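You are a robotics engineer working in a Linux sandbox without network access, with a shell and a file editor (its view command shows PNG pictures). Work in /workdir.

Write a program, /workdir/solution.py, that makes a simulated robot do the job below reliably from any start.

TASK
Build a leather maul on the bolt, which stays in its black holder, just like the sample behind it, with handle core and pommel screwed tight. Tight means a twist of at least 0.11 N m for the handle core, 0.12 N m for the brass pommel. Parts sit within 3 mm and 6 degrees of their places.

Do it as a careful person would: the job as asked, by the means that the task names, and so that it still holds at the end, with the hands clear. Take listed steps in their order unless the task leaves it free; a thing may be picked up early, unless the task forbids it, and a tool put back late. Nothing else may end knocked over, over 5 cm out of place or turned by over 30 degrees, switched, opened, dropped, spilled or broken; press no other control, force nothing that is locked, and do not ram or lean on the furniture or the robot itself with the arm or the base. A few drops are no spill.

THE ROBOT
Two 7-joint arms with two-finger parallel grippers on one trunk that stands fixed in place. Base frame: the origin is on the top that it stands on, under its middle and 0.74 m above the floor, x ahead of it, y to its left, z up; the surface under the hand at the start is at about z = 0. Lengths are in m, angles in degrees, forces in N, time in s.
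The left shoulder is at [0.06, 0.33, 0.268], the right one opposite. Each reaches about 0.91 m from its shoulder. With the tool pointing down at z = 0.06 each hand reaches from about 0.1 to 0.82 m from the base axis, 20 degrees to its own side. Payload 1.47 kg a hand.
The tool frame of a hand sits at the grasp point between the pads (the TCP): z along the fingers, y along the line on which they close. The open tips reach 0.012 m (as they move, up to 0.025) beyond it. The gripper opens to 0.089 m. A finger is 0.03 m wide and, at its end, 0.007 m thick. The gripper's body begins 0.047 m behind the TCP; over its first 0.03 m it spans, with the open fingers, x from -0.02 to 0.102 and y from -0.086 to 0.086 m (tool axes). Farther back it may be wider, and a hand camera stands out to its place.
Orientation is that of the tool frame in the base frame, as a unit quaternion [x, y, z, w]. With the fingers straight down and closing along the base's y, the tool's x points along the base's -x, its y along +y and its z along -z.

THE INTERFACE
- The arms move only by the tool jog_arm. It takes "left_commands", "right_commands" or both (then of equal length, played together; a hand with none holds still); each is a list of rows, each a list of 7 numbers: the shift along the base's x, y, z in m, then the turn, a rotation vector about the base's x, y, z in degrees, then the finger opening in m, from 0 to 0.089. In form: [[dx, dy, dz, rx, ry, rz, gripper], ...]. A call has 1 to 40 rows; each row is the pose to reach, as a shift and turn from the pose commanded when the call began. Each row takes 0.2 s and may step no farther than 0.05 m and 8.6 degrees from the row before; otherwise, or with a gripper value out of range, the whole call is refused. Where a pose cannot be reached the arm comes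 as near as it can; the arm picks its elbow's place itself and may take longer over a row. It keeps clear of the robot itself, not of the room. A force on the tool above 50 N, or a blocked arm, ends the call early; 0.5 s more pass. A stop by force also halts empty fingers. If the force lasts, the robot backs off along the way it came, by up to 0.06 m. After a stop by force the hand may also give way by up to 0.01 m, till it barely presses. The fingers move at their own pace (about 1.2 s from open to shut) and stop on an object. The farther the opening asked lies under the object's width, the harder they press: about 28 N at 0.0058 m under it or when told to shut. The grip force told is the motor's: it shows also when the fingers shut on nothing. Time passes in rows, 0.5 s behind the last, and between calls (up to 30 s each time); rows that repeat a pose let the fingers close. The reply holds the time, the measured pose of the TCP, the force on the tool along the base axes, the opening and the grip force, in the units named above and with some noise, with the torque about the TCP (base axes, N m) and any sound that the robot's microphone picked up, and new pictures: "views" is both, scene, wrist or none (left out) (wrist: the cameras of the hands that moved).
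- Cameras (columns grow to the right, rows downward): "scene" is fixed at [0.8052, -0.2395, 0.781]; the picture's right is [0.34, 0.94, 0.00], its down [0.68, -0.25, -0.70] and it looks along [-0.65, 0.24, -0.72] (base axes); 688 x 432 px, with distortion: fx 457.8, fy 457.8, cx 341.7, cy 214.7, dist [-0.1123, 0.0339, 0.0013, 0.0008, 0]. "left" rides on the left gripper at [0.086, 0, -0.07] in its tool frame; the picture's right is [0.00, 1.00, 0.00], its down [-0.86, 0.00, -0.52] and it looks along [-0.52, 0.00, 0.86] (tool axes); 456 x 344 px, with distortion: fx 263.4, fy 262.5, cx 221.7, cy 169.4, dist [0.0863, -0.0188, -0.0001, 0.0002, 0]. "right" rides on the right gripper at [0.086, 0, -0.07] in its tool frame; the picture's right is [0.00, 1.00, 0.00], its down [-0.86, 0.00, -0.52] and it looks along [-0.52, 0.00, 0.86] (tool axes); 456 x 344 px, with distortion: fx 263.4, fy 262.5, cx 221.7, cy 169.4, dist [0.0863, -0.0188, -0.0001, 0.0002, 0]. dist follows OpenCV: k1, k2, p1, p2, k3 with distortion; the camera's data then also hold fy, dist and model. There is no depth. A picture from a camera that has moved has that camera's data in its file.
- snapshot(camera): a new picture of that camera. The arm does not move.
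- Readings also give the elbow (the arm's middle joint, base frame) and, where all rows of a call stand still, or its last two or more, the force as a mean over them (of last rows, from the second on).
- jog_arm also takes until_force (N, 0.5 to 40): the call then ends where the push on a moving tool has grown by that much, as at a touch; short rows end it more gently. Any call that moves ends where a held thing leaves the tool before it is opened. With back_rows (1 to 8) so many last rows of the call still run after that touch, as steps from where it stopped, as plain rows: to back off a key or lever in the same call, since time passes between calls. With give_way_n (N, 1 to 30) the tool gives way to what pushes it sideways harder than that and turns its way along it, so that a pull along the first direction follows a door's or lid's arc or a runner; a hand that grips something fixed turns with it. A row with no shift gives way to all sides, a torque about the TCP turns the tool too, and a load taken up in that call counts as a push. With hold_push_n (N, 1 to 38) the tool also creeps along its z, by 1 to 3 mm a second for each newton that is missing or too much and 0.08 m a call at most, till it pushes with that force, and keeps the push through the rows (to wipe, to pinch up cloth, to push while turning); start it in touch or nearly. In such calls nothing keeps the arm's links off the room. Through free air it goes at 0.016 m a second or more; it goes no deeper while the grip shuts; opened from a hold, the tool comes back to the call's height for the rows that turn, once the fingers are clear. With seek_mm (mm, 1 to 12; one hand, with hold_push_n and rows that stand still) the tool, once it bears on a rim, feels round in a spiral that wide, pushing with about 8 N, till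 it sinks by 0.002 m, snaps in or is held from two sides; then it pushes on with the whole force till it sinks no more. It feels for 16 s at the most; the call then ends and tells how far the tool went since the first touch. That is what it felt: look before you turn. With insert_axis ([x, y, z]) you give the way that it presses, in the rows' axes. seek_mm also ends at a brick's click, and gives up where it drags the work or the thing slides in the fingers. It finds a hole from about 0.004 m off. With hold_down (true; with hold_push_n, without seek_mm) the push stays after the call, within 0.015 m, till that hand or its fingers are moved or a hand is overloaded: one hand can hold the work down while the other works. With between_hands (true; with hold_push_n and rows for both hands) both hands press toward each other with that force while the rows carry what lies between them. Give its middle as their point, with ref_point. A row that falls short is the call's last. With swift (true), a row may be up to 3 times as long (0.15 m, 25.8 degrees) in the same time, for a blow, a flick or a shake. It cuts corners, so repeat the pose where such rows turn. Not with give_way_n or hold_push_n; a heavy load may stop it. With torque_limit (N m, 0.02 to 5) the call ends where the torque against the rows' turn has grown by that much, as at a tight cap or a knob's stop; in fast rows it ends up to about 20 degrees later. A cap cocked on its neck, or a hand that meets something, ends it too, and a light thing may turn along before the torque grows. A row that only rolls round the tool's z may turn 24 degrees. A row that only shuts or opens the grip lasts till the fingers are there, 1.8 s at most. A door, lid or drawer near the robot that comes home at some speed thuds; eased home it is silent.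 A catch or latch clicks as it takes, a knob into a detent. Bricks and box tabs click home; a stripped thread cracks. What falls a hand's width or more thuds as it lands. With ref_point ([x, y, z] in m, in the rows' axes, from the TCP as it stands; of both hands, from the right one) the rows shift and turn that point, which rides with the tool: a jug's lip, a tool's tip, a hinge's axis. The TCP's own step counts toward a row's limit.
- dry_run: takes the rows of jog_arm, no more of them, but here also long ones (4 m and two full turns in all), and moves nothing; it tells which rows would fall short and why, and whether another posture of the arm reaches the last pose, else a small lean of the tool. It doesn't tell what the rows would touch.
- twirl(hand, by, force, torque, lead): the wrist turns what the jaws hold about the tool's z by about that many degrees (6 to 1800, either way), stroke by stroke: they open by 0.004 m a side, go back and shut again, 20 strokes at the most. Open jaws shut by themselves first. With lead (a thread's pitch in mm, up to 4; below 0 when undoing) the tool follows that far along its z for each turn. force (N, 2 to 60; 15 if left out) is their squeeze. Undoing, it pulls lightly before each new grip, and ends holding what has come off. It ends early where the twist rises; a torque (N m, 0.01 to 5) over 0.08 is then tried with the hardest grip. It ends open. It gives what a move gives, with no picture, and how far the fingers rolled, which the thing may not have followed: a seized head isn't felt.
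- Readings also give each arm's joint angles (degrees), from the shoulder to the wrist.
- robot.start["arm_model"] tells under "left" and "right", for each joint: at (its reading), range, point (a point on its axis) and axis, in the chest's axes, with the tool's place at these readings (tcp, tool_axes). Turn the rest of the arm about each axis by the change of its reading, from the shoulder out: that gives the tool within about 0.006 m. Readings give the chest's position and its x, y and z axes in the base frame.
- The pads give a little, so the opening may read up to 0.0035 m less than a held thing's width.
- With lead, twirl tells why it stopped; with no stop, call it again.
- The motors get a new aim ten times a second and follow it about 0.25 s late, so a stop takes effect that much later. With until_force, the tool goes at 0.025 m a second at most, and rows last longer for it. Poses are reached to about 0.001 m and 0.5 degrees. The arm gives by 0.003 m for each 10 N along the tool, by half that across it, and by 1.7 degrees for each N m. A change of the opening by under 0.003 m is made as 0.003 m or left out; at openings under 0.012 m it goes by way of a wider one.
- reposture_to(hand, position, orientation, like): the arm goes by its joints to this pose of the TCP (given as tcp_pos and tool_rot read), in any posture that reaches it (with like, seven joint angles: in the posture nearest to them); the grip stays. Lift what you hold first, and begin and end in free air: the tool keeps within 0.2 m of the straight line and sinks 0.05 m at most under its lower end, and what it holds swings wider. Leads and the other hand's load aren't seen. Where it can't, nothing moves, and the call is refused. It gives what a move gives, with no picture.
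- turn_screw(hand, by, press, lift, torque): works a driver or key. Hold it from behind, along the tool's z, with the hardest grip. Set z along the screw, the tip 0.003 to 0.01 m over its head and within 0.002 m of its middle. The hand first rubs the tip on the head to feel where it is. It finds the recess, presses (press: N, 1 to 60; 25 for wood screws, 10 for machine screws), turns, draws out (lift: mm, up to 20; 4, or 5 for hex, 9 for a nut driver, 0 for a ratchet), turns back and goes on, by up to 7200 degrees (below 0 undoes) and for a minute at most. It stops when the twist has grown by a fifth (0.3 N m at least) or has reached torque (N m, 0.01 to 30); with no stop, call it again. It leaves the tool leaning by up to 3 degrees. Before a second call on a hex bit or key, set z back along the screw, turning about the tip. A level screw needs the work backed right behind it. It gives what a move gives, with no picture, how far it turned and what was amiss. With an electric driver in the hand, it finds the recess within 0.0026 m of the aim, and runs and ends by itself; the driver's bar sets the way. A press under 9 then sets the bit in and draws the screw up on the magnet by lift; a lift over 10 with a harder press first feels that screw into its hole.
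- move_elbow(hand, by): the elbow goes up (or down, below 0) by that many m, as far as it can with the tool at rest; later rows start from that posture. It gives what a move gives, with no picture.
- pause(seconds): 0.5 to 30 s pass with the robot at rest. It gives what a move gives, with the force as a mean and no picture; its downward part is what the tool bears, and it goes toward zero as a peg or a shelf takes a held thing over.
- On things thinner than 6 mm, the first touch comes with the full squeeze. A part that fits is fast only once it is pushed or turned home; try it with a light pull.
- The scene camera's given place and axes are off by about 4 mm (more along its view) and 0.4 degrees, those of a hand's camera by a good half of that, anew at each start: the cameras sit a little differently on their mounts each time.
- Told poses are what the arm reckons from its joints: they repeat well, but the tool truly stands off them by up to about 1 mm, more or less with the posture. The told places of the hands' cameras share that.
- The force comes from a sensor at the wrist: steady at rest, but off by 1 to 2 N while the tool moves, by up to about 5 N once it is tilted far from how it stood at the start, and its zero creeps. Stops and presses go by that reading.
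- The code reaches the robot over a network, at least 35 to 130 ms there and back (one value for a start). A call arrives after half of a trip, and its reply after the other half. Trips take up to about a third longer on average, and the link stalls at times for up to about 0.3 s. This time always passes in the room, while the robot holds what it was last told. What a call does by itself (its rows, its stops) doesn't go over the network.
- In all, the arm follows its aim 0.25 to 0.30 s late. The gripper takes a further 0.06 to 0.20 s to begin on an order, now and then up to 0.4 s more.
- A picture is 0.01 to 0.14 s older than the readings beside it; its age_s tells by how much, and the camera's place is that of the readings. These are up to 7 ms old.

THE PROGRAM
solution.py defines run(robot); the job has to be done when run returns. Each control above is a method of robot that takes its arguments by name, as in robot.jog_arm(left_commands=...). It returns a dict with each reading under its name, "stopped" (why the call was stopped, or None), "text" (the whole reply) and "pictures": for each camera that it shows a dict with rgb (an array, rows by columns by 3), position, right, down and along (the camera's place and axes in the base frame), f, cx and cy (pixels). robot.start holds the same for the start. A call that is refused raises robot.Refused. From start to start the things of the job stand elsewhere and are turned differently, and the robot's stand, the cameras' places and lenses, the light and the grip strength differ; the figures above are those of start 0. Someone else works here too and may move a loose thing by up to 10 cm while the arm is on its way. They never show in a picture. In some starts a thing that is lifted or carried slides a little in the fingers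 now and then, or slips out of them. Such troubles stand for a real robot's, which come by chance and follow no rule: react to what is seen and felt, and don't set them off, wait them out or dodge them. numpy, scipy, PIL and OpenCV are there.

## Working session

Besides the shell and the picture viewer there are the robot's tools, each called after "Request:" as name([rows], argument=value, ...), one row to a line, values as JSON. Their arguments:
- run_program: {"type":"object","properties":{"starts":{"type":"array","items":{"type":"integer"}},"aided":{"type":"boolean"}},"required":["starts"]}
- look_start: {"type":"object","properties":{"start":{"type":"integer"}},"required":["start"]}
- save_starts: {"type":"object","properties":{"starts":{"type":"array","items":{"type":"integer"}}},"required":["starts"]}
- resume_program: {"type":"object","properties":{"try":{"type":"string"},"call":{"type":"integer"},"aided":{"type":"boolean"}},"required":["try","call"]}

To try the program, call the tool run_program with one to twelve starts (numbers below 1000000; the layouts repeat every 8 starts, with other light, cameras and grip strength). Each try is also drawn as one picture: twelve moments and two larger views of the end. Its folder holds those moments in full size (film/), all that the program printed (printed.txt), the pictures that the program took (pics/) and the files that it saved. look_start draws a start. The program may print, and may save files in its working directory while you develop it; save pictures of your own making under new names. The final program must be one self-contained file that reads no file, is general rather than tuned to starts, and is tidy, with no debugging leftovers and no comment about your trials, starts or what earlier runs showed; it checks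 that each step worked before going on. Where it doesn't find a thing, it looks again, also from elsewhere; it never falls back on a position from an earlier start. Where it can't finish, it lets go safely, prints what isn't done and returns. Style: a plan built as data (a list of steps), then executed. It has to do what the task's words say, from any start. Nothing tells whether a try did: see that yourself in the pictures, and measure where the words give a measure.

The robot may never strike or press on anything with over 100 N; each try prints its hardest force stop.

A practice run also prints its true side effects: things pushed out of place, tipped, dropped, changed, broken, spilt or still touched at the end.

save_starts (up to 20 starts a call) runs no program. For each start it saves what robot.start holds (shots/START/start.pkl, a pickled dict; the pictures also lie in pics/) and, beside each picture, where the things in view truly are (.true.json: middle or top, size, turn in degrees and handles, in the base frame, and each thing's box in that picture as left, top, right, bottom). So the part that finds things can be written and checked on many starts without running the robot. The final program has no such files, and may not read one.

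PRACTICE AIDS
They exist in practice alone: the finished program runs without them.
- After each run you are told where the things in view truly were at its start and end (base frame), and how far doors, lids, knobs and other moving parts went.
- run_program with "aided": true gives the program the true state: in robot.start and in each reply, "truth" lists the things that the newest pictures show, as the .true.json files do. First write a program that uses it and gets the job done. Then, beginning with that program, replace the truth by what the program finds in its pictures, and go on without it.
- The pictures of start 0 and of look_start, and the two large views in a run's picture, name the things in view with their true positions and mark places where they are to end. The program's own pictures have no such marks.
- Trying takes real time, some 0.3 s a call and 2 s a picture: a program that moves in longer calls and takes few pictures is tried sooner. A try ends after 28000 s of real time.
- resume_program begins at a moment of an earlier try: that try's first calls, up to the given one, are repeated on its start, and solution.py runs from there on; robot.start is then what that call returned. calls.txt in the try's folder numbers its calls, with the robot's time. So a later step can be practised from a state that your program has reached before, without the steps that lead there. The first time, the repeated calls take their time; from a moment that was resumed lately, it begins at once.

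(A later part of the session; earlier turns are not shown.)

Request:
run_program(starts=[88,89,90,91,92,93,94,95,96,97,98,99])

```text
start 88: the program ran to its end; ended at 1088 s after 553 calls; force stops 0; side effects: none; picture: runs/052_start88/film.png
truly, at the start (base frame, m): wide brass plate middle [0.24, -0.314, 0.004], turned 92.0 degrees; largest rawhide disc middle [0.234, -0.114, 0.007], turned 112.0 degrees; large rawhide disc middle [0.138, -0.096, 0.007], turned 60.0 degrees; middling rawhide disc middle [0.106, -0.215, 0.007], turned 57.0 degrees; small rawhide disc middle [0.336, -0.086, 0.007], turned 126.0 degrees; smallest rawhide disc middle [0.208, -0.199, 0.007], turned 72.0 degrees; steel spacer middle [0.351, -0.321, 0.004], turned 129.0 degrees; leather washer middle [0.101, 0.114, 0.005], turned 100.0 degrees; leather washer middle [0.356, 0.021, 0.005], turned 120.0 degrees; leather washer middle [0.119, 0.179, 0.005], turned 95.0 degrees; leather washer middle [0.333, 0.329, 0.005], turned 92.0 degrees; leather washer middle [0.242, 0.103, 0.005], turned 126.0 degrees; leather washer middle [0.15, 0.245, 0.005], turned 68.0 degrees; leather washer middle [0.373, 0.211, 0.005], turned 88.0 degrees; leather washer middle [0.33, 0.275, 0.005], turned 105.0 degrees; leather washer middle [0.253, 0.242, 0.005], turned 110.0 degrees
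truly, at the end (base frame, m): wide brass plate middle [0.226, 0.0, 0.026], turned 90.0 degrees; largest rawhide disc middle [0.225, 0.0, 0.037], turned 114.0 degrees; large rawhide disc middle [0.225, 0.0, 0.051], turned 72.0 degrees; middling rawhide disc middle [0.225, 0.0, 0.065], turned 73.0 degrees; small rawhide disc middle [0.225, 0.0, 0.079], turned 119.0 degrees; smallest rawhide disc middle [0.225, 0.0, 0.093], turned 79.0 degrees; steel spacer middle [0.224, 0.0, 0.104], turned 126.0 degrees; leather washer middle [0.225, 0.0, 0.22], turned 82.0 degrees; leather washer middle [0.225, 0.0, 0.134], turned 92.0 degrees; leather washer middle [0.225, 0.0, 0.191], turned 72.0 degrees; leather washer middle [0.225, 0.0, 0.153], turned 31.0 degrees; leather washer middle [0.225, 0.0, 0.163], turned 110.0 degrees; leather washer middle [0.225, 0.0, 0.172], turned 60.0 degrees; leather washer middle [0.225, 0.0, 0.182], turned 102.0 degrees; leather washer middle [0.225, 0.0, 0.144], turned 53.0 degrees; leather washer middle [0.225, 0.0, 0.201], turned 99.0 degrees
The maul is built.

start 89: the program ran to its end; ended at 1114 s after 563 calls; force stops 0; side effects: none; picture: runs/052_start89/film.png
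truly, at the start (base frame, m): wide brass plate middle [0.148, -0.208, 0.004], turned 121.0 degrees; largest rawhide disc middle [0.416, -0.108, 0.007], turned 85.0 degrees; large rawhide disc middle [0.249, -0.116, 0.007], turned 92.0 degrees; middling rawhide disc middle [0.016, -0.236, 0.007], turned 126.0 degrees; small rawhide disc middle [0.385, -0.025, 0.007], turned 69.0 degrees; smallest rawhide disc middle [0.332, -0.097, 0.007], turned 97.0 degrees; steel spacer middle [0.395, -0.204, 0.004], turned 112.0 degrees; leather washer middle [0.222, 0.265, 0.005], turned 88.0 degrees; leather washer middle [0.302, 0.054, 0.005], turned 122.0 degrees; leather washer middle [0.093, 0.093, 0.005], turned 70.0 degrees; leather washer middle [0.372, 0.289, 0.005], turned 65.0 degrees; leather washer middle [0.261, 0.128, 0.005], turned 85.0 degrees; leather washer middle [0.174, 0.196, 0.005], turned 95.0 degrees; leather washer middle [0.34, 0.124, 0.005], turned 61.0 degrees; leather washer middle [0.292, 0.318, 0.005], turned 88.0 degrees; leather washer middle [0.32, 0.219, 0.005], turned 68.0 degrees
truly, at the end (base frame, m): wide brass plate middle [0.225, 0.0, 0.026], turned 135.0 degrees; largest rawhide disc middle [0.225, 0.0, 0.037], turned 67.0 degrees; large rawhide disc middle [0.225, 0.0, 0.051], turned 93.0 degrees; middling rawhide disc middle [0.225, 0.0, 0.065], turned 158.0 degrees; small rawhide disc middle [0.225, 0.0, 0.079], turned 50.0 degrees; smallest rawhide disc middle [0.225, 0.0, 0.093], turned 89.0 degrees; steel spacer middle [0.225, 0.0, 0.104], turned 103.0 degrees; leather washer middle [0.225, 0.0, 0.125], turned 83.0 degrees; leather washer middle [0.225, 0.0, 0.172], turned 73.0 degrees; leather washer middle [0.225,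 0.0, 0.191], turned 51.0 degrees; leather washer middle [0.225, 0.0, 0.153], turned 64.0 degrees; leather washer middle [0.225, 0.0, 0.182], turned 61.0 degrees; leather washer middle [0.225, 0.0, 0.134], turned 75.0 degrees; leather washer middle [0.225, 0.0, 0.163], turned 65.0 degrees; leather washer middle [0.225, 0.0, 0.201], turned 79.0 degrees; leather washer middle [0.225, 0.0, 0.144], turned 68.0 degrees
The maul is built.

start 90: the program ran to its end; ended at 1279 s after 620 calls; force stops 0; side effects: none; picture: runs/052_start90/film.png
truly, at the start (base frame, m): wide brass plate middle [0.261, -0.299, 0.004], turned 87.0 degrees; largest rawhide disc middle [0.412, -0.109, 0.007], turned 92.0 degrees; large rawhide disc middle [0.1, -0.007, 0.007], turned 101.0 degrees; middling rawhide disc middle [0.138, -0.213, 0.007], turned 75.0 degrees; small rawhide disc middle [0.29, -0.117, 0.007], turned 81.0 degrees; smallest rawhide disc middle [0.275, -0.188, 0.007], turned 89.0 degrees; steel spacer middle [0.33, -0.299, 0.004], turned 121.0 degrees; leather washer middle [0.241, 0.242, 0.005], turned 90.0 degrees; leather washer middle [0.361, 0.069, 0.005], turned 64.0 degrees; leather washer middle [0.107, 0.083, 0.005], turned 63.0 degrees; leather washer middle [0.26, 0.373, 0.005], turned 59.0 degrees; leather washer middle [0.223, 0.095, 0.005], turned 100.0 degrees; leather washer middle [0.183, 0.304, 0.005], turned 100.0 degrees; leather washer middle [0.419, 0.175, 0.005], turned 89.0 degrees; leather washer middle [0.326, 0.315, 0.005], turned 98.0 degrees; leather washer middle [0.299, 0.101, 0.005], turned 88.0 degrees
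truly, at the end (base frame, m): wide brass plate middle [0.225, 0.0, 0.026], turned 94.0 degrees; largest rawhide disc middle [0.225, 0.001, 0.037], turned 80.0 degrees; large rawhide disc middle [0.225, 0.0, 0.051], turned -87.0 degrees; middling rawhide disc middle [0.225, 0.0, 0.065], turned 92.0 degrees; small rawhide disc middle [0.225, 0.0, 0.079], turned 78.0 degrees; smallest rawhide disc middle [0.225, 0.0, 0.093], turned 92.0 degrees; steel spacer middle [0.225, 0.0, 0.104], turned 123.0 degrees; leather washer middle [0.225, 0.0, 0.125], turned 70.0 degrees; leather washer middle [0.225, 0.0, 0.134], turned 72.0 degrees; leather washer middle [0.225, 0.0, 0.144], turned 43.0 degrees; leather washer middle [0.225, 0.0, 0.201], turned -173.0 degrees; leather washer middle [0.225, 0.0, 0.182], turned 84.0 degrees; leather washer middle [0.225, 0.0, 0.21], turned 79.0 degrees; leather washer middle [0.225, 0.0, 0.163], turned 92.0 degrees; leather washer middle [0.225, 0.0, 0.153], turned 81.0 degrees; leather washer middle [0.225, 0.0, 0.191], turned 72.0 degrees
the brass plate is no longer where it was; trying again
the hand fell short of the brass pommel; trying again
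The maul is built.

start 91: the program ran to its end; ended at 1216 s after 614 calls; force stops 0; side effects: none; picture: runs/052_start91/film.png
truly, at the start (base frame, m): wide brass plate middle [0.215, -0.314, 0.004], turned 96.0 degrees; largest rawhide disc middle [0.32, -0.258, 0.007], turned 118.0 degrees; large rawhide disc middle [0.097, -0.007, 0.007], turned 90.0 degrees; middling rawhide disc middle [0.125, -0.232, 0.007], turned 115.0 degrees; small rawhide disc middle [0.353, -0.141, 0.007], turned 96.0 degrees; smallest rawhide disc middle [0.216, -0.129, 0.007], turned 116.0 degrees; steel spacer middle [0.417, -0.186, 0.004], turned 92.0 degrees; leather washer middle [0.37, 0.166, 0.005], turned 51.0 degrees; leather washer middle [0.372, 0.016, 0.005], turned 105.0 degrees; leather washer middle [0.162, 0.202, 0.005], turned 102.0 degrees; leather washer middle [0.179, 0.307, 0.005], turned 61.0 degrees; leather washer middle [0.221, 0.095, 0.005], turned 127.0 degrees; leather washer middle [0.077, 0.192, 0.005], turned 106.0 degrees; leather washer middle [0.294, 0.285, 0.005], turned 126.0 degrees; leather washer middle [0.362, 0.3, 0.005], turned 125.0 degrees; leather washer middle [0.417, 0.075, 0.005], turned 59.0 degrees
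truly, at the end (base frame, m): wide brass plate middle [0.225, 0.0, 0.026], turned 105.0 degrees; largest rawhide disc middle [0.225, 0.0, 0.037], turned 119.0 degrees; large rawhide disc middle [0.225, 0.0, 0.051], turned 162.0 degrees; middling rawhide disc middle [0.225, 0.0, 0.065], turned 131.0 degrees; small rawhide disc middle [0.225, 0.001, 0.079], turned 89.0 degrees; smallest rawhide disc middle [0.225, 0.0, 0.093], turned 123.0 degrees; steel spacer middle [0.225, 0.0, 0.104], turned 79.0 degrees; leather washer middle [0.225, 0.0, 0.125], turned 34.0 degrees; leather washer middle [0.225, 0.0, 0.134], turned 84.0 degrees; leather washer middle [0.225, 0.0, 0.191], turned 81.0 degrees; leather washer middle [0.225, 0.0, 0.201], turned 55.0 degrees; leather washer middle [0.225, 0.0, 0.182], turned 111.0 degrees; leather washer middle [0.225, 0.0, 0.21], turned 60.0 degrees; leather washer middle [0.225, 0.0, 0.163], turned 115.0 degrees; leather washer middle [0.225, 0.0, 0.153], turned 57.0 degrees; leather washer middle [0.225, 0.0, 0.144], turned 30.0 degrees
The maul is built.

start 92: the program ran to its end; ended at 1313 s after 631 calls; force stops 0; side effects: none; picture: runs/052_start92/film.png
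truly, at the start (base frame, m): wide brass plate middle [0.123, -0.227, 0.004], turned 89.0 degrees; largest rawhide disc middle [0.244, -0.123, 0.007], turned 78.0 degrees; large rawhide disc middle [0.123, -0.046, 0.007], turned 65.0 degrees; middling rawhide disc middle [0.198, -0.293, 0.007], turned 66.0 degrees; small rawhide disc middle [0.327, -0.05, 0.007], turned 85.0 degrees; smallest rawhide disc middle [0.3, -0.237, 0.007], turned 85.0 degrees; steel spacer middle [0.331, -0.322, 0.004], turned 125.0 degrees; leather washer middle [0.104, 0.119, 0.005], turned 116.0 degrees; leather washer middle [0.294, 0.055, 0.005], turned 123.0 degrees; leather washer middle [0.126, 0.194, 0.005], turned 105.0 degrees; leather washer middle [0.317, 0.354, 0.005], turned 99.0 degrees; leather washer middle [0.256, 0.114, 0.005], turned 100.0 degrees; leather washer middle [0.197, 0.243, 0.005], turned 78.0 degrees; leather washer middle [0.4, 0.238, 0.005], turned 82.0 degrees; leather washer middle [0.334, 0.292, 0.005], turned 90.0 degrees; leather washer middle [0.357, 0.159, 0.005], turned 67.0 degrees
truly, at the end (base frame, m): wide brass plate middle [0.225, 0.0, 0.026], turned 110.0 degrees; largest rawhide disc middle [0.225, 0.0, 0.037], turned 80.0 degrees; large rawhide disc middle [0.225, 0.0, 0.051], turned 46.0 degrees; middling rawhide disc middle [0.225, 0.0, 0.065], turned 79.0 degrees; small rawhide disc middle [0.225, 0.0, 0.079], turned 72.0 degrees; smallest rawhide disc middle [0.225, 0.0, 0.093], turned 87.0 degrees; steel spacer middle [0.225, 0.0, 0.104], turned 127.0 degrees; leather washer middle [0.225, 0.0, 0.125], turned 68.0 degrees; leather washer middle [0.225, 0.0, 0.21], turned 86.0 degrees; leather washer middle [0.225, 0.0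, 0.153], turned 78.0 degrees; leather washer middle [0.225, 0.0, 0.201], turned 23.0 degrees; leather washer middle [0.225, 0.0, 0.182], turned 85.0 degrees; leather washer middle [0.225, 0.0, 0.134], turned 61.0 degrees; leather washer middle [0.225, 0.0, 0.163], turned 81.0 degrees; leather washer middle [0.225, 0.0, 0.191], turned 29.0 degrees; leather washer middle [0.225, 0.0, 0.144], turned 62.0 degrees
the handle core has slipped out of the fingers; trying again
the black washer has slipped out of the fingers; trying again
the black washer has slipped out of the fingers; trying again
The maul is built.

start 93: the program ran to its end; ended at 1157 s after 573 calls; force stops 0; side effects: none; picture: runs/052_start93/film.png
truly, at the start (base frame, m): wide brass plate middle [0.309, -0.315, 0.004], turned 90.0 degrees; largest rawhide disc middle [0.285, -0.132, 0.007], turned 65.0 degrees; large rawhide disc middle [0.189, -0.068, 0.007], turned 110.0 degrees; middling rawhide disc middle [0.136, -0.176, 0.007], turned 86.0 degrees; small rawhide disc middle [0.463, -0.036, 0.007], turned 113.0 degrees; smallest rawhide disc middle [0.397, -0.201, 0.007], turned 55.0 degrees; steel spacer middle [0.402, -0.333, 0.004], turned 99.0 degrees; leather washer middle [0.154, 0.248, 0.005], turned 99.0 degrees; leather washer middle [0.372, 0.094, 0.005], turned 119.0 degrees; leather washer middle [0.153, 0.117, 0.005], turned 103.0 degrees; leather washer middle [0.422, 0.264, 0.005], turned 77.0 degrees; leather washer middle [0.276, 0.11, 0.005], turned 99.0 degrees; leather washer middle [0.26, 0.246, 0.005], turned 75.0 degrees; leather washer middle [0.324, 0.243, 0.005], turned 84.0 degrees; leather washer middle [0.264, 0.33, 0.005],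 turned 104.0 degrees; leather washer middle [0.409, 0.172, 0.005], turned 90.0 degrees
truly, at the end (base frame, m): wide brass plate middle [0.275, 0.0, 0.026], turned 97.0 degrees; largest rawhide disc middle [0.275, 0.0, 0.037], turned 73.0 degrees; large rawhide disc middle [0.276, 0.0, 0.051], turned 125.0 degrees; middling rawhide disc middle [0.275, 0.0, 0.065], turned 108.0 degrees; small rawhide disc middle [0.275, 0.0, 0.079], turned 95.0 degrees; smallest rawhide disc middle [0.275, 0.0, 0.093], turned 52.0 degrees; steel spacer middle [0.275, 0.001, 0.104], turned 126.0 degrees; leather washer middle [0.275, 0.0, 0.22], turned 99.0 degrees; leather washer middle [0.275, 0.0, 0.134], turned 114.0 degrees; leather washer middle [0.275, 0.0, 0.144], turned 76.0 degrees; leather washer middle [0.275, 0.0, 0.201], turned 69.0 degrees; leather washer middle [0.275, 0.0, 0.182], turned 76.0 degrees; leather washer middle [0.275, 0.0, 0.172], turned 53.0 degrees; leather washer middle [0.275, 0.0, 0.163], turned 64.0 degrees; leather washer middle [0.275, 0.0, 0.191], turned 81.0 degrees; leather washer middle [0.275, 0.0, 0.153], turned 84.0 degrees
the 54 mm rawhide disc has slid in the fingers; trying again
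The maul is built.

start 94: the program ran to its end; ended at 1186 s after 589 calls; force stops 0; side effects: none; picture: runs/052_start94/film.png
truly, at the start (base frame, m): wide brass plate middle [0.152, -0.214, 0.004], turned 87.0 degrees; largest rawhide disc middle [0.236, -0.132, 0.007], turned 85.0 degrees; large rawhide disc middle [0.073, -0.113, 0.007], turned 77.0 degrees; middling rawhide disc middle [0.224, -0.278, 0.007], turned 89.0 degrees; small rawhide disc middle [0.335, -0.149, 0.007], turned 68.0 degrees; smallest rawhide disc middle [0.261, -0.211, 0.007], turned 86.0 degrees; steel spacer middle [0.324, -0.283, 0.004], turned 86.0 degrees; leather washer middle [0.216, 0.238, 0.005], turned 89.0 degrees; leather washer middle [0.346, 0.127, 0.005], turned 114.0 degrees; leather washer middle [0.146, 0.182, 0.005], turned 91.0 degrees; leather washer middle [0.357, 0.327, 0.005], turned 126.0 degrees; leather washer middle [0.255, 0.114, 0.005], turned 87.0 degrees; leather washer middle [0.077, 0.228, 0.005], turned 78.0 degrees; leather washer middle [0.325, 0.266, 0.005], turned 96.0 degrees; leather washer middle [0.194, 0.31, 0.005], turned 78.0 degrees; leather washer middle [0.345, 0.208, 0.005], turned 68.0 degrees
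truly, at the end (base frame, m): wide brass plate middle [0.225, 0.0, 0.026], turned 107.0 degrees; largest rawhide disc middle [0.225, 0.0, 0.037], turned 81.0 degrees; large rawhide disc middle [0.225, 0.0, 0.051], turned 102.0 degrees; middling rawhide disc middle [0.225, 0.0, 0.065], turned 96.0 degrees; small rawhide disc middle [0.225, 0.0, 0.079], turned 61.0 degrees; smallest rawhide disc middle [0.225, 0.001, 0.093], turned 89.0 degrees; steel spacer middle [0.225, 0.001, 0.104], turned 89.0 degrees; leather washer middle [0.225, 0.0, 0.125], turned 63.0 degrees; leather washer middle [0.225, 0.0, 0.134], turned 116.0 degrees; leather washer middle [0.225, 0.0, 0.144], turned 66.0 degrees; leather washer middle [0.225, 0.0, 0.191], turned 52.0 degrees; leather washer middle [0.225, 0.0, 0.182], turned 63.0 degrees; leather washer middle [0.225, 0.0, 0.21], turned 112.0 degrees; leather washer middle [0.225, 0.0, 0.163], turned 83.0 degrees; leather washer middle [0.225, 0.0, 0.201], turned 52.0 degrees; leather washer middle [0.225, 0.0, 0.153], turned 47.0 degrees
the 58 mm rawhide disc has slid in the fingers; trying again
the brown washer, or something near it, is not where it was; trying again
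the red washer has slid in the fingers; trying again
The maul is built.

start 95: the program ran to its end; ended at 1229 s after 585 calls; force stops 0; side effects: none; picture: runs/052_start95/film.png
truly, at the start (base frame, m): wide brass plate middle [0.198, -0.22, 0.004], turned 88.0 degrees; largest rawhide disc middle [0.4, -0.22, 0.007], turned 98.0 degrees; large rawhide disc middle [0.128, 0.004, 0.007], turned 93.0 degrees; middling rawhide disc middle [0.12, -0.253, 0.007], turned 95.0 degrees; small rawhide disc middle [0.43, -0.009, 0.007], turned 54.0 degrees; smallest rawhide disc middle [0.26, -0.128, 0.007], turned 63.0 degrees; steel spacer middle [0.298, -0.283, 0.004], turned 103.0 degrees; leather washer middle [0.162, 0.207, 0.005], turned 67.0 degrees; leather washer middle [0.379, 0.114, 0.005], turned 124.0 degrees; leather washer middle [0.27, 0.243, 0.005], turned 64.0 degrees; leather washer middle [0.382, 0.318, 0.005], turned 107.0 degrees; leather washer middle [0.199, 0.071, 0.005], turned 65.0 degrees; leather washer middle [0.206, 0.272, 0.005], turned 63.0 degrees; leather washer middle [0.415, 0.256, 0.005], turned 70.0 degrees; leather washer middle [0.302, 0.356, 0.005], turned 95.0 degrees; leather washer middle [0.47, 0.137, 0.005], turned 59.0 degrees
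truly, at the end (base frame, m): wide brass plate middle [0.275, 0.0, 0.026], turned 109.0 degrees; largest rawhide disc middle [0.275, 0.0, 0.037], turned 94.0 degrees; large rawhide disc middle [0.275, 0.0, 0.051], turned 129.0 degrees; middling rawhide disc middle [0.275, 0.001, 0.065], turned 122.0 degrees; small rawhide disc middle [0.275, 0.0, 0.079], turned 35.0 degrees; smallest rawhide disc middle [0.275, 0.0, 0.093], turned 70.0 degrees; steel spacer middle [0.275, 0.0, 0.104], turned 109.0 degrees; leather washer middle [0.275, 0.0, 0.22], turned 37.0 degrees; leather washer middle [0.275, 0.0, 0.21], turned 120.0 degrees; leather washer middle [0.275, 0.0, 0.191], turned 45.0 degrees; leather washer middle [0.275, 0.0, 0.153], turned 52.0 degrees; leather washer middle [0.275, 0.0, 0.163], turned 73.0 degrees; leather washer middle [0.275, 0.0, 0.172], turned 38.0 degrees; leather washer middle [0.275, 0.0, 0.182], turned 64.0 degrees; leather washer middle [0.275, 0.0, 0.201], turned 36.0 degrees; leather washer middle [0.275, 0.0, 0.144], turned 25.0 degrees
the brass pommel does not lie as was thought; trying again
The maul is built.

start 96: the program ran to its end; ended at 1209 s after 594 calls; force stops 0; side effects: none; picture: runs/052_start96/film.png
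truly, at the start (base frame, m): wide brass plate middle [0.24, -0.314, 0.004], turned 92.0 degrees; largest rawhide disc middle [0.234, -0.114, 0.007], turned 112.0 degrees; large rawhide disc middle [0.138, -0.096, 0.007], turned 60.0 degrees; middling rawhide disc middle [0.106, -0.215, 0.007], turned 57.0 degrees; small rawhide disc middle [0.336, -0.086, 0.007], turned 126.0 degrees; smallest rawhide disc middle [0.208, -0.199, 0.007], turned 72.0 degrees; steel spacer middle [0.351, -0.321, 0.004], turned 129.0 degrees; leather washer middle [0.101, 0.114, 0.005], turned 100.0 degrees; leather washer middle [0.356, 0.021, 0.005], turned 120.0 degrees; leather washer middle [0.119, 0.179, 0.005], turned 95.0 degrees; leather washer middle [0.333, 0.329, 0.005], turned 92.0 degrees; leather washer middle [0.242, 0.103, 0.005], turned 126.0 degrees; leather washer middle [0.15, 0.245, 0.005], turned 68.0 degrees; leather washer middle [0.373, 0.21, 0.005], turned 88.0 degrees; leather washer middle [0.33, 0.275, 0.005], turned 105.0 degrees; leather washer middle [0.253, 0.242, 0.005], turned 110.0 degrees
truly, at the end (base frame, m): wide brass plate middle [0.225, 0.0, 0.026], turned 95.0 degrees; largest rawhide disc middle [0.225, 0.0, 0.037], turned 117.0 degrees; large rawhide disc middle [0.225, -0.001, 0.051], turned 73.0 degrees; middling rawhide disc middle [0.226, 0.0, 0.065], turned 74.0 degrees; small rawhide disc middle [0.225, 0.0, 0.079], turned 113.0 degrees; smallest rawhide disc middle [0.225, 0.0, 0.093], turned 79.0 degrees; steel spacer middle [0.225, 0.001, 0.104], turned 125.0 degrees; leather washer middle [0.225, 0.0, 0.22], turned 76.0 degrees; leather washer middle [0.225, 0.0, 0.134], turned 93.0 degrees; leather washer middle [0.225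, 0.0, 0.191], turned 71.0 degrees; leather washer middle [0.225, 0.0, 0.153], turned 27.0 degrees; leather washer middle [0.225, 0.0, 0.163], turned 124.0 degrees; leather washer middle [0.225, 0.0, 0.172], turned 63.0 degrees; leather washer middle [0.225, 0.0, 0.182], turned 89.0 degrees; leather washer middle [0.225, 0.0, 0.144], turned 62.0 degrees; leather washer middle [0.225, 0.0, 0.201], turned 97.0 degrees
the 58 mm rawhide disc has slipped out of the fingers; trying again
the black washer has slid in the fingers; trying again
The maul is built.

start 97: the program ran to its end; ended at 1132 s after 585 calls; force stops 0; side effects: none; picture: runs/052_start97/film.png
truly, at the start (base frame, m): wide brass plate middle [0.148, -0.208, 0.004], turned 121.0 degrees; largest rawhide disc middle [0.416, -0.108, 0.007], turned 84.0 degrees; large rawhide disc middle [0.249, -0.116, 0.007], turned 92.0 degrees; middling rawhide disc middle [0.016, -0.236, 0.007], turned 126.0 degrees; small rawhide disc middle [0.385, -0.026, 0.007], turned 69.0 degrees; smallest rawhide disc middle [0.332, -0.097, 0.007], turned 97.0 degrees; steel spacer middle [0.395, -0.204, 0.004], turned 112.0 degrees; leather washer middle [0.222, 0.265, 0.005], turned 88.0 degrees; leather washer middle [0.302, 0.054, 0.005], turned 122.0 degrees; leather washer middle [0.093, 0.093, 0.005], turned 70.0 degrees; leather washer middle [0.372, 0.289, 0.005], turned 65.0 degrees; leather washer middle [0.261, 0.128, 0.005], turned 85.0 degrees; leather washer middle [0.174, 0.196, 0.005], turned 95.0 degrees; leather washer middle [0.34, 0.124, 0.005], turned 61.0 degrees; leather washer middle [0.292, 0.318, 0.005], turned 88.0 degrees; leather washer middle [0.32, 0.218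, 0.005], turned 68.0 degrees
truly, at the end (base frame, m): wide brass plate middle [0.225, 0.0, 0.026], turned 136.0 degrees; largest rawhide disc middle [0.225, 0.0, 0.037], turned 73.0 degrees; large rawhide disc middle [0.225, 0.0, 0.051], turned 93.0 degrees; middling rawhide disc middle [0.225, -0.001, 0.065], turned 158.0 degrees; small rawhide disc middle [0.225, -0.001, 0.079], turned 50.0 degrees; smallest rawhide disc middle [0.225, -0.001, 0.093], turned 88.0 degrees; steel spacer middle [0.225, -0.001, 0.104], turned 103.0 degrees; leather washer middle [0.225, 0.0, 0.125], turned 63.0 degrees; leather washer middle [0.225, 0.0, 0.172], turned 85.0 degrees; leather washer middle [0.225, 0.0, 0.191], turned 48.0 degrees; leather washer middle [0.225, 0.0, 0.153], turned 56.0 degrees; leather washer middle [0.225, 0.0, 0.182], turned 64.0 degrees; leather washer middle [0.225, 0.0, 0.134], turned 69.0 degrees; leather washer middle [0.225, 0.0, 0.163], turned 64.0 degrees; leather washer middle [0.225, 0.0, 0.201], turned 78.0 degrees; leather washer middle [0.225, 0.0, 0.144], turned 66.0 degrees
the red washer has slid in the fingers; trying again
the brown washer, or something near it, is not where it was; trying again
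The maul is built.

start 98: the program ran to its end; ended at 1352 s after 662 calls; force stops 0; side effects: none; picture: runs/052_start98/film.png
truly, at the start (base frame, m): wide brass plate middle [0.261, -0.299, 0.004], turned 87.0 degrees; largest rawhide disc middle [0.412, -0.109, 0.007], turned 92.0 degrees; large rawhide disc middle [0.1, -0.007, 0.007], turned 101.0 degrees; middling rawhide disc middle [0.138, -0.213, 0.007], turned 75.0 degrees; small rawhide disc middle [0.29, -0.117, 0.007], turned 81.0 degrees; smallest rawhide disc middle [0.275, -0.188, 0.007], turned 89.0 degrees; steel spacer middle [0.33, -0.299, 0.004], turned 121.0 degrees; leather washer middle [0.241, 0.242, 0.005], turned 90.0 degrees; leather washer middle [0.361, 0.069, 0.005], turned 64.0 degrees; leather washer middle [0.107, 0.083, 0.005], turned 63.0 degrees; leather washer middle [0.26, 0.373, 0.005], turned 59.0 degrees; leather washer middle [0.223, 0.095, 0.005], turned 100.0 degrees; leather washer middle [0.183, 0.304, 0.005], turned 100.0 degrees; leather washer middle [0.419, 0.175, 0.005], turned 89.0 degrees; leather washer middle [0.326, 0.315, 0.005], turned 98.0 degrees; leather washer middle [0.299, 0.101, 0.005], turned 88.0 degrees
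truly, at the end (base frame, m): wide brass plate middle [0.225, 0.0, 0.026], turned 91.0 degrees; largest rawhide disc middle [0.225, 0.0, 0.037], turned 81.0 degrees; large rawhide disc middle [0.225, 0.0, 0.051], turned -87.0 degrees; middling rawhide disc middle [0.225, 0.0, 0.065], turned 92.0 degrees; small rawhide disc middle [0.225, -0.001, 0.079], turned 79.0 degrees; smallest rawhide disc middle [0.225, 0.0, 0.093], turned 91.0 degrees; steel spacer middle [0.225, 0.0, 0.104], turned 123.0 degrees; leather washer middle [0.225, 0.0, 0.125], turned 72.0 degrees; leather washer middle [0.224, 0.0, 0.134], turned 69.0 degrees; leather washer middle [0.225, 0.0, 0.144], turned 70.0 degrees; leather washer middle [0.225, 0.0, 0.201], turned -174.0 degrees; leather washer middle [0.225, 0.0, 0.163], turned 81.0 degrees; leather washer middle [0.225, 0.0, 0.21], turned 78.0 degrees; leather washer middle [0.225, 0.0, 0.182], turned 105.0 degrees; leather washer middle [0.225, 0.0, 0.153], turned 26.0 degrees; leather washer middle [0.225, 0.0, 0.191], turned 76.0 degrees
the brown washer is no longer where it was; trying again
the hand fell short of the brass pommel; trying again
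the brass pommel has slipped out of the fingers; trying again
reposture_to was refused: it found no way there; nothing moved; trying again
The maul is built.

start 99: the program ran to its end; ended at 1226 s after 625 calls; force stops 0; side effects: none; picture: runs/052_start99/film.png
truly, at the start (base frame, m): wide brass plate middle [0.215, -0.314, 0.004], turned 96.0 degrees; largest rawhide disc middle [0.32, -0.258, 0.007], turned 118.0 degrees; large rawhide disc middle [0.097, -0.007, 0.007], turned 90.0 degrees; middling rawhide disc middle [0.125, -0.232, 0.007], turned 115.0 degrees; small rawhide disc middle [0.353, -0.141, 0.007], turned 96.0 degrees; smallest rawhide disc middle [0.216, -0.129, 0.007], turned 116.0 degrees; steel spacer middle [0.417, -0.186, 0.004], turned 92.0 degrees; leather washer middle [0.37, 0.166, 0.005], turned 51.0 degrees; leather washer middle [0.372, 0.016, 0.005], turned 105.0 degrees; leather washer middle [0.162, 0.202, 0.005], turned 102.0 degrees; leather washer middle [0.179, 0.307, 0.005], turned 61.0 degrees; leather washer middle [0.221, 0.095, 0.005], turned 127.0 degrees; leather washer middle [0.077, 0.192, 0.005], turned 106.0 degrees; leather washer middle [0.294, 0.285, 0.005], turned 126.0 degrees; leather washer middle [0.362, 0.3, 0.005], turned 125.0 degrees; leather washer middle [0.417, 0.075, 0.005], turned 59.0 degrees
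truly, at the end (base frame, m): wide brass plate middle [0.225, 0.0, 0.026], turned 105.0 degrees; largest rawhide disc middle [0.225, 0.0, 0.037], turned 119.0 degrees; large rawhide disc middle [0.225, 0.0, 0.051], turned 163.0 degrees; middling rawhide disc middle [0.225, 0.0, 0.065], turned 131.0 degrees; small rawhide disc middle [0.225, 0.0, 0.079], turned 89.0 degrees; smallest rawhide disc middle [0.225, 0.0, 0.093], turned 123.0 degrees; steel spacer middle [0.225, 0.0, 0.104], turned 79.0 degrees; leather washer middle [0.225, 0.0, 0.125], turned 35.0 degrees; leather washer middle [0.225, 0.0, 0.134], turned 81.0 degrees; leather washer middle [0.225, 0.0, 0.191], turned 78.0 degrees; leather washer middle [0.225, 0.0, 0.201], turned 52.0 degrees; leather washer middle [0.225, 0.0, 0.182], turned 108.0 degrees; leather washer middle [0.225, 0.0, 0.21], turned 58.0 degrees; leather washer middle [0.225, 0.0, 0.163], turned 111.0 degrees; leather washer middle [0.225, 0.0, 0.153], turned 50.0 degrees; leather washer middle [0.225, 0.0, 0.144], turned 26.0 degrees
the handle core took a twist of only 0.14 N m; trying again
The maul is built.
```

```bash
cd /workdir && cmp solution.py tmp/solution_052.py && python3 - <<'EOF'
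import cv2,glob,numpy as np
rows=[]
for s in range(88,100):
    f=sorted(glob.glob(f'runs/052_start{s}/pics/*.png'),key=lambda f:int(f.split('/')[-1].split('_')[0]))[-1]
    im=cv2.imread(f)[80:330,120:280]; im=cv2.resize(im,None,fx=2,fy=2,interpolation=cv2.INTER_CUBIC); cv2.putText(im,str(s),(5,24),0,0.8,(0,0,255),2); rows.append(im)
cv2.imwrite('tmp/m052.png',np.vstack([np.hstack(rows[i:i+6]) for i in (0,6)]))
out=[]
for s in (95,98):
    fs=sorted(glob.glob(f'runs/052_start{s}/pics/*.png'),key=lambda f:int(f.split('/')[-1].split('_')[0]))
    for f in fs[-(12 if s==95 else 18):]:
        im=cv2.resize(cv2.imread(f),(304,229)); cv2.putText(im,f'{s} '+f.split('/')[-1][:-4],(5,18),0,0.55,(0,0,255),2); out.append(im)
cv2.imwrite('tmp/m052b.png',np.vstack([np.hstack(out[i:i+6]) for i in range(0,30,6)]))
EOF
```

```text
(no output)
```

View /workdir/tmp/m052.png

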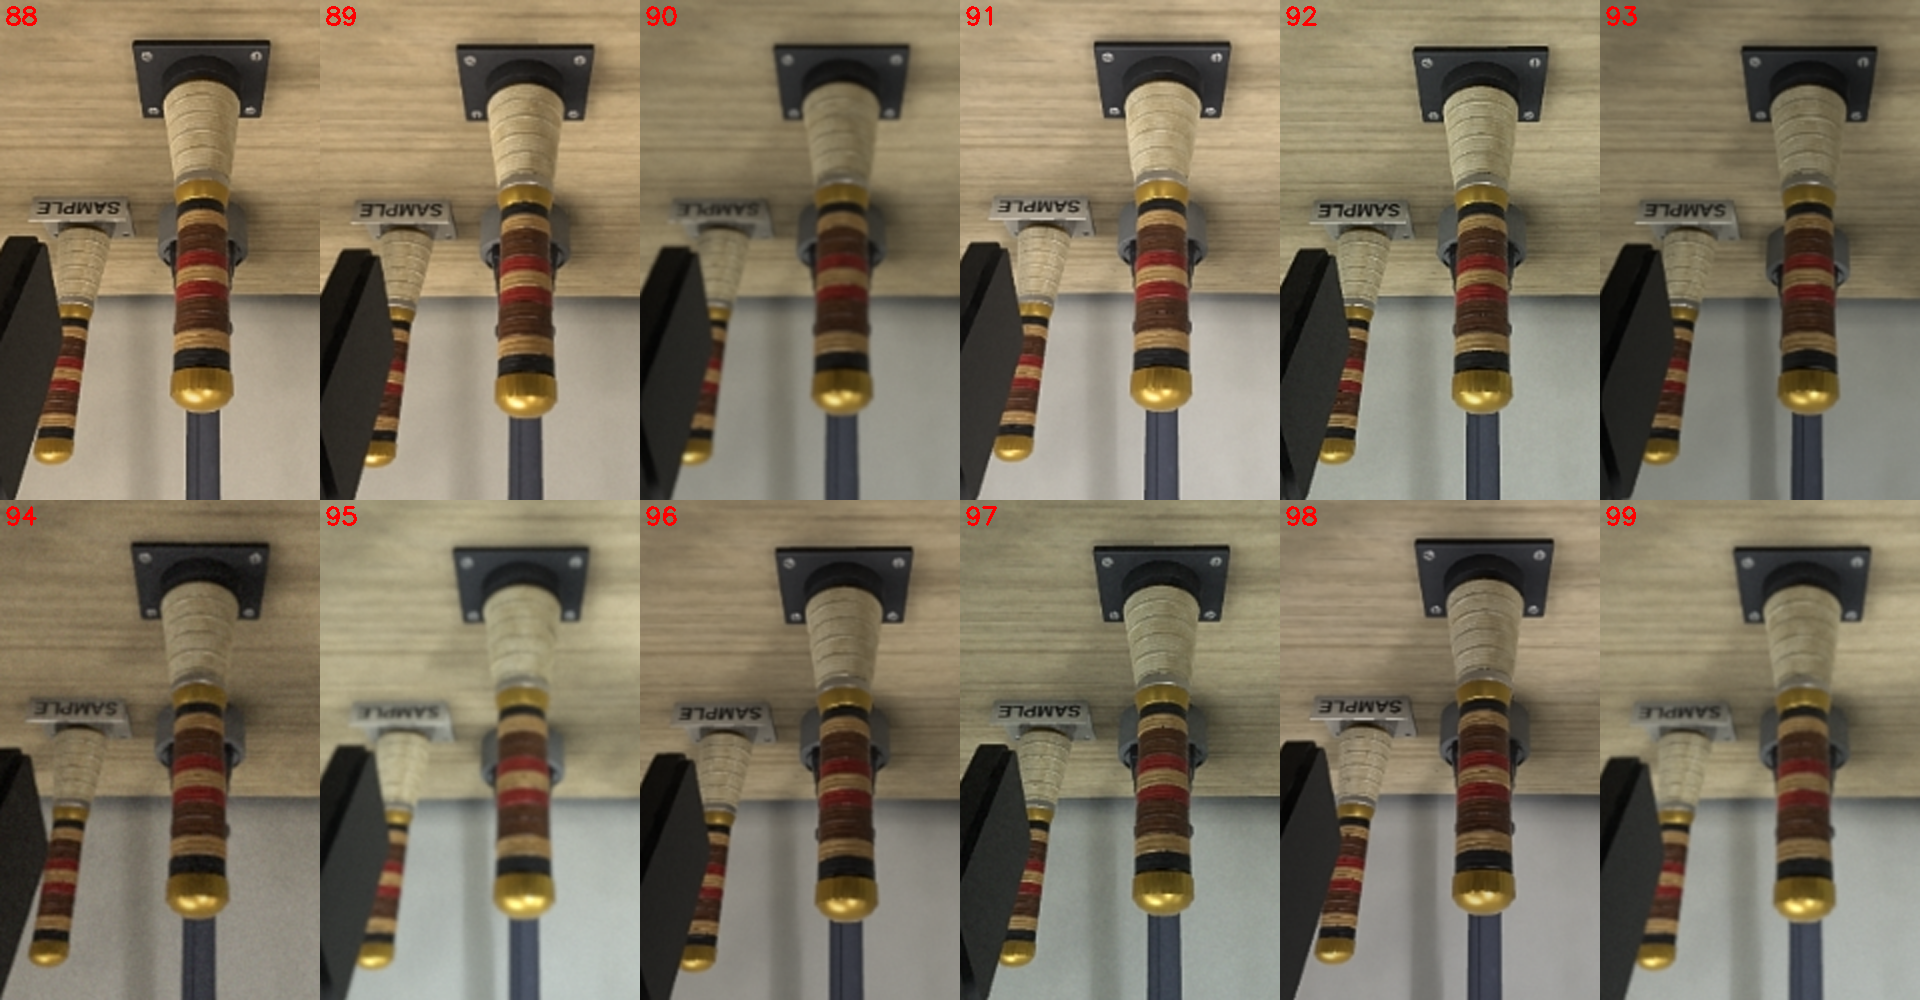

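View /workdir/tmp/m052b.png

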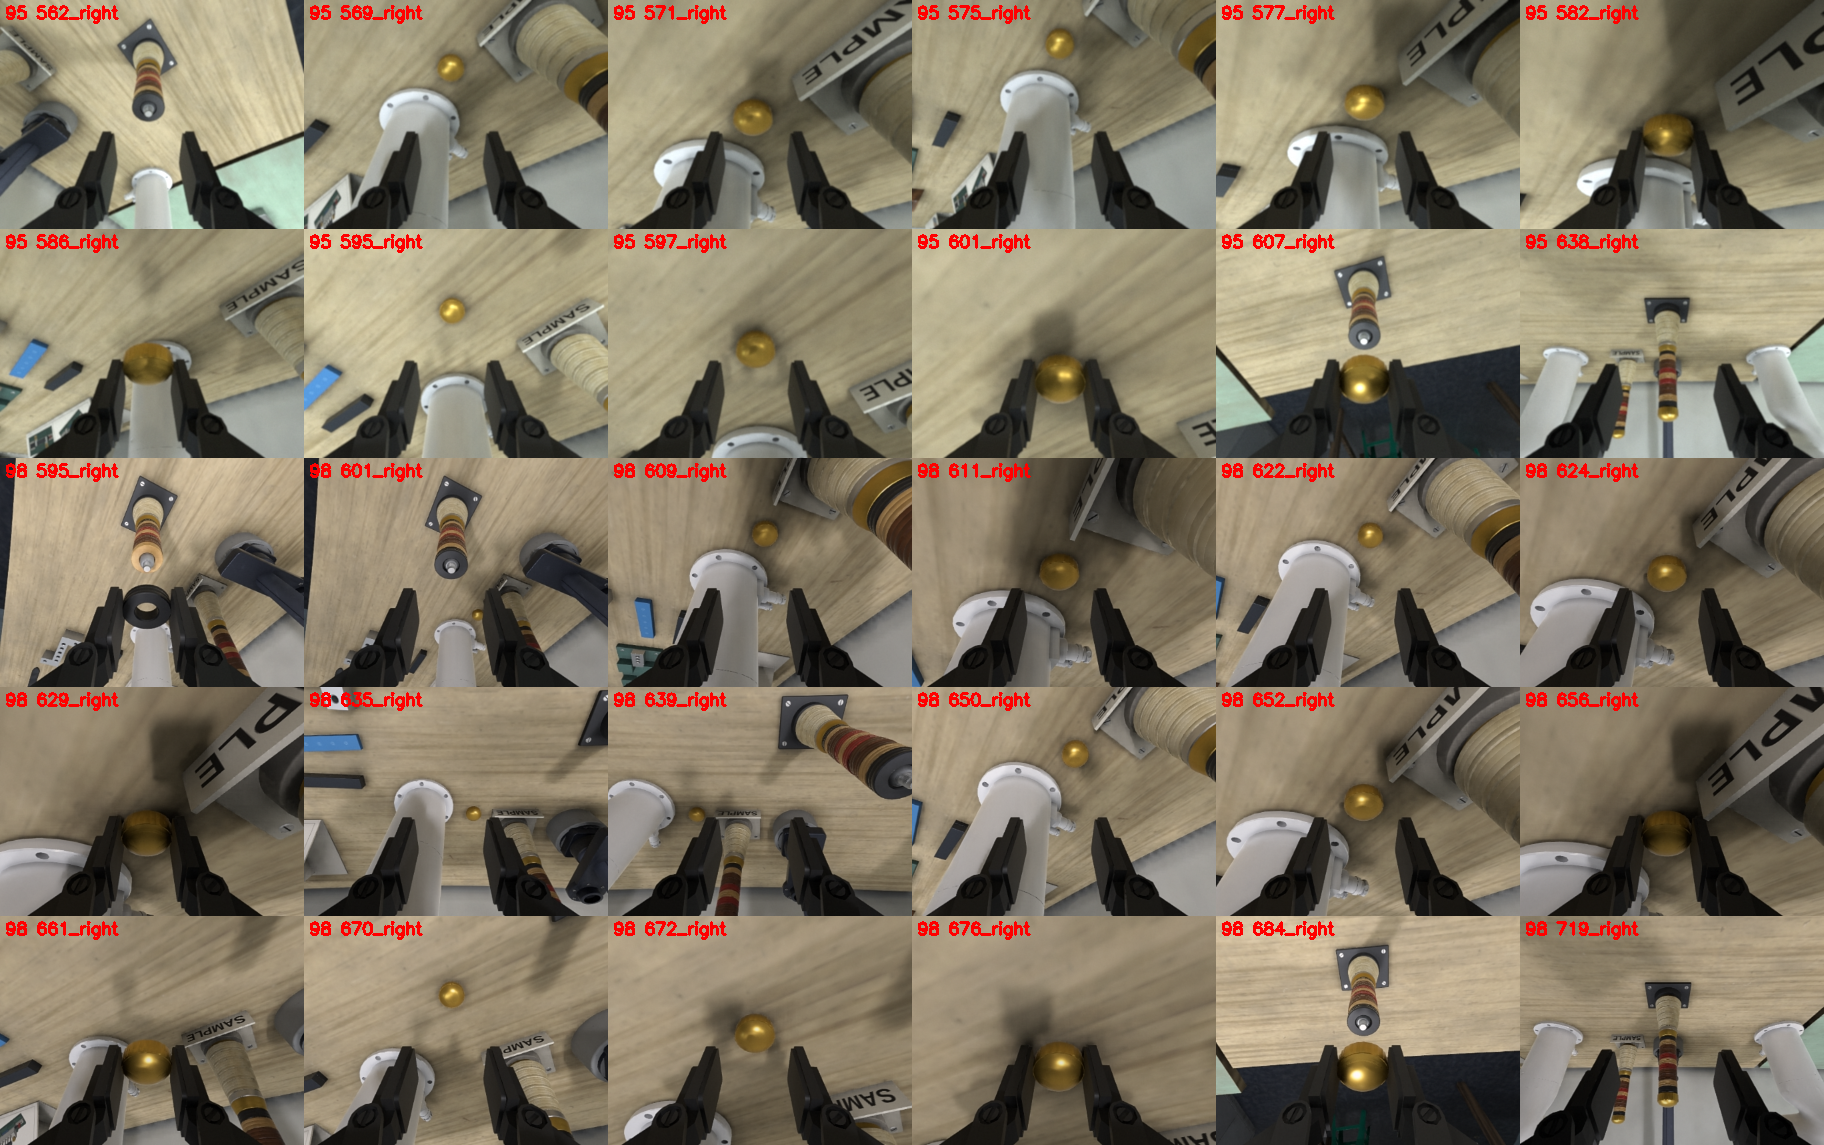

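```bash
cd /workdir && cmp solution.py runs/052_start99/solution.py && echo "same as the file that was run"; grep -nE "open\(|pickle|imread|imwrite|truth|dbg|TODO|sleep" solution.py; grep -n "^import\|^from\|print(" solution.py; grep -n "#" solution.py | grep -v "# ----" | cut -c1-150 | grep -iE "trial|run [0-9]|start [0-9]|earlier|showed|layout"; python3 -m pyflakes solution.py 2>/dev/null; cat runs/052_start*/printed.txt | sed -E 's/^the [a-z0-9 ]+ (has sl|is no l)/PART \1/; s/^the [a-z ]+, or/PART, or/' | sort | uniq -c
```

```text
same as the file that was run
9:import heapq
10:from dataclasses import dataclass, field
12:import cv2
13:import numpy as np
14:from scipy.ndimage import maximum_filter
15:from scipy.optimize import least_squares
16:from scipy.spatial.transform import Rotation
1826:                print(f"{mishap}; trying again")
1852:            print(f"Stopped because {failure}. Not done: {'; '.join(words for words, *_ in PLAN[index:])}.")
1855:        print("The maul is built.")
1859:        print(f"A part is still held, because {failure}.")
      5 PART has slid in the fingers; trying again
      5 PART has slipped out of the fingers; trying again
      2 PART is no longer where it was; trying again
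      2 PART, or something near it, is not where it was; trying again
     12 The maul is built.
      1 reposture_to was refused: it found no way there; nothing moved; trying again
      1 the brass pommel does not lie as was thought; trying again
      2 the hand fell short of the brass pommel; trying again
      1 the handle core took a twist of only 0.14 N m; trying again
```

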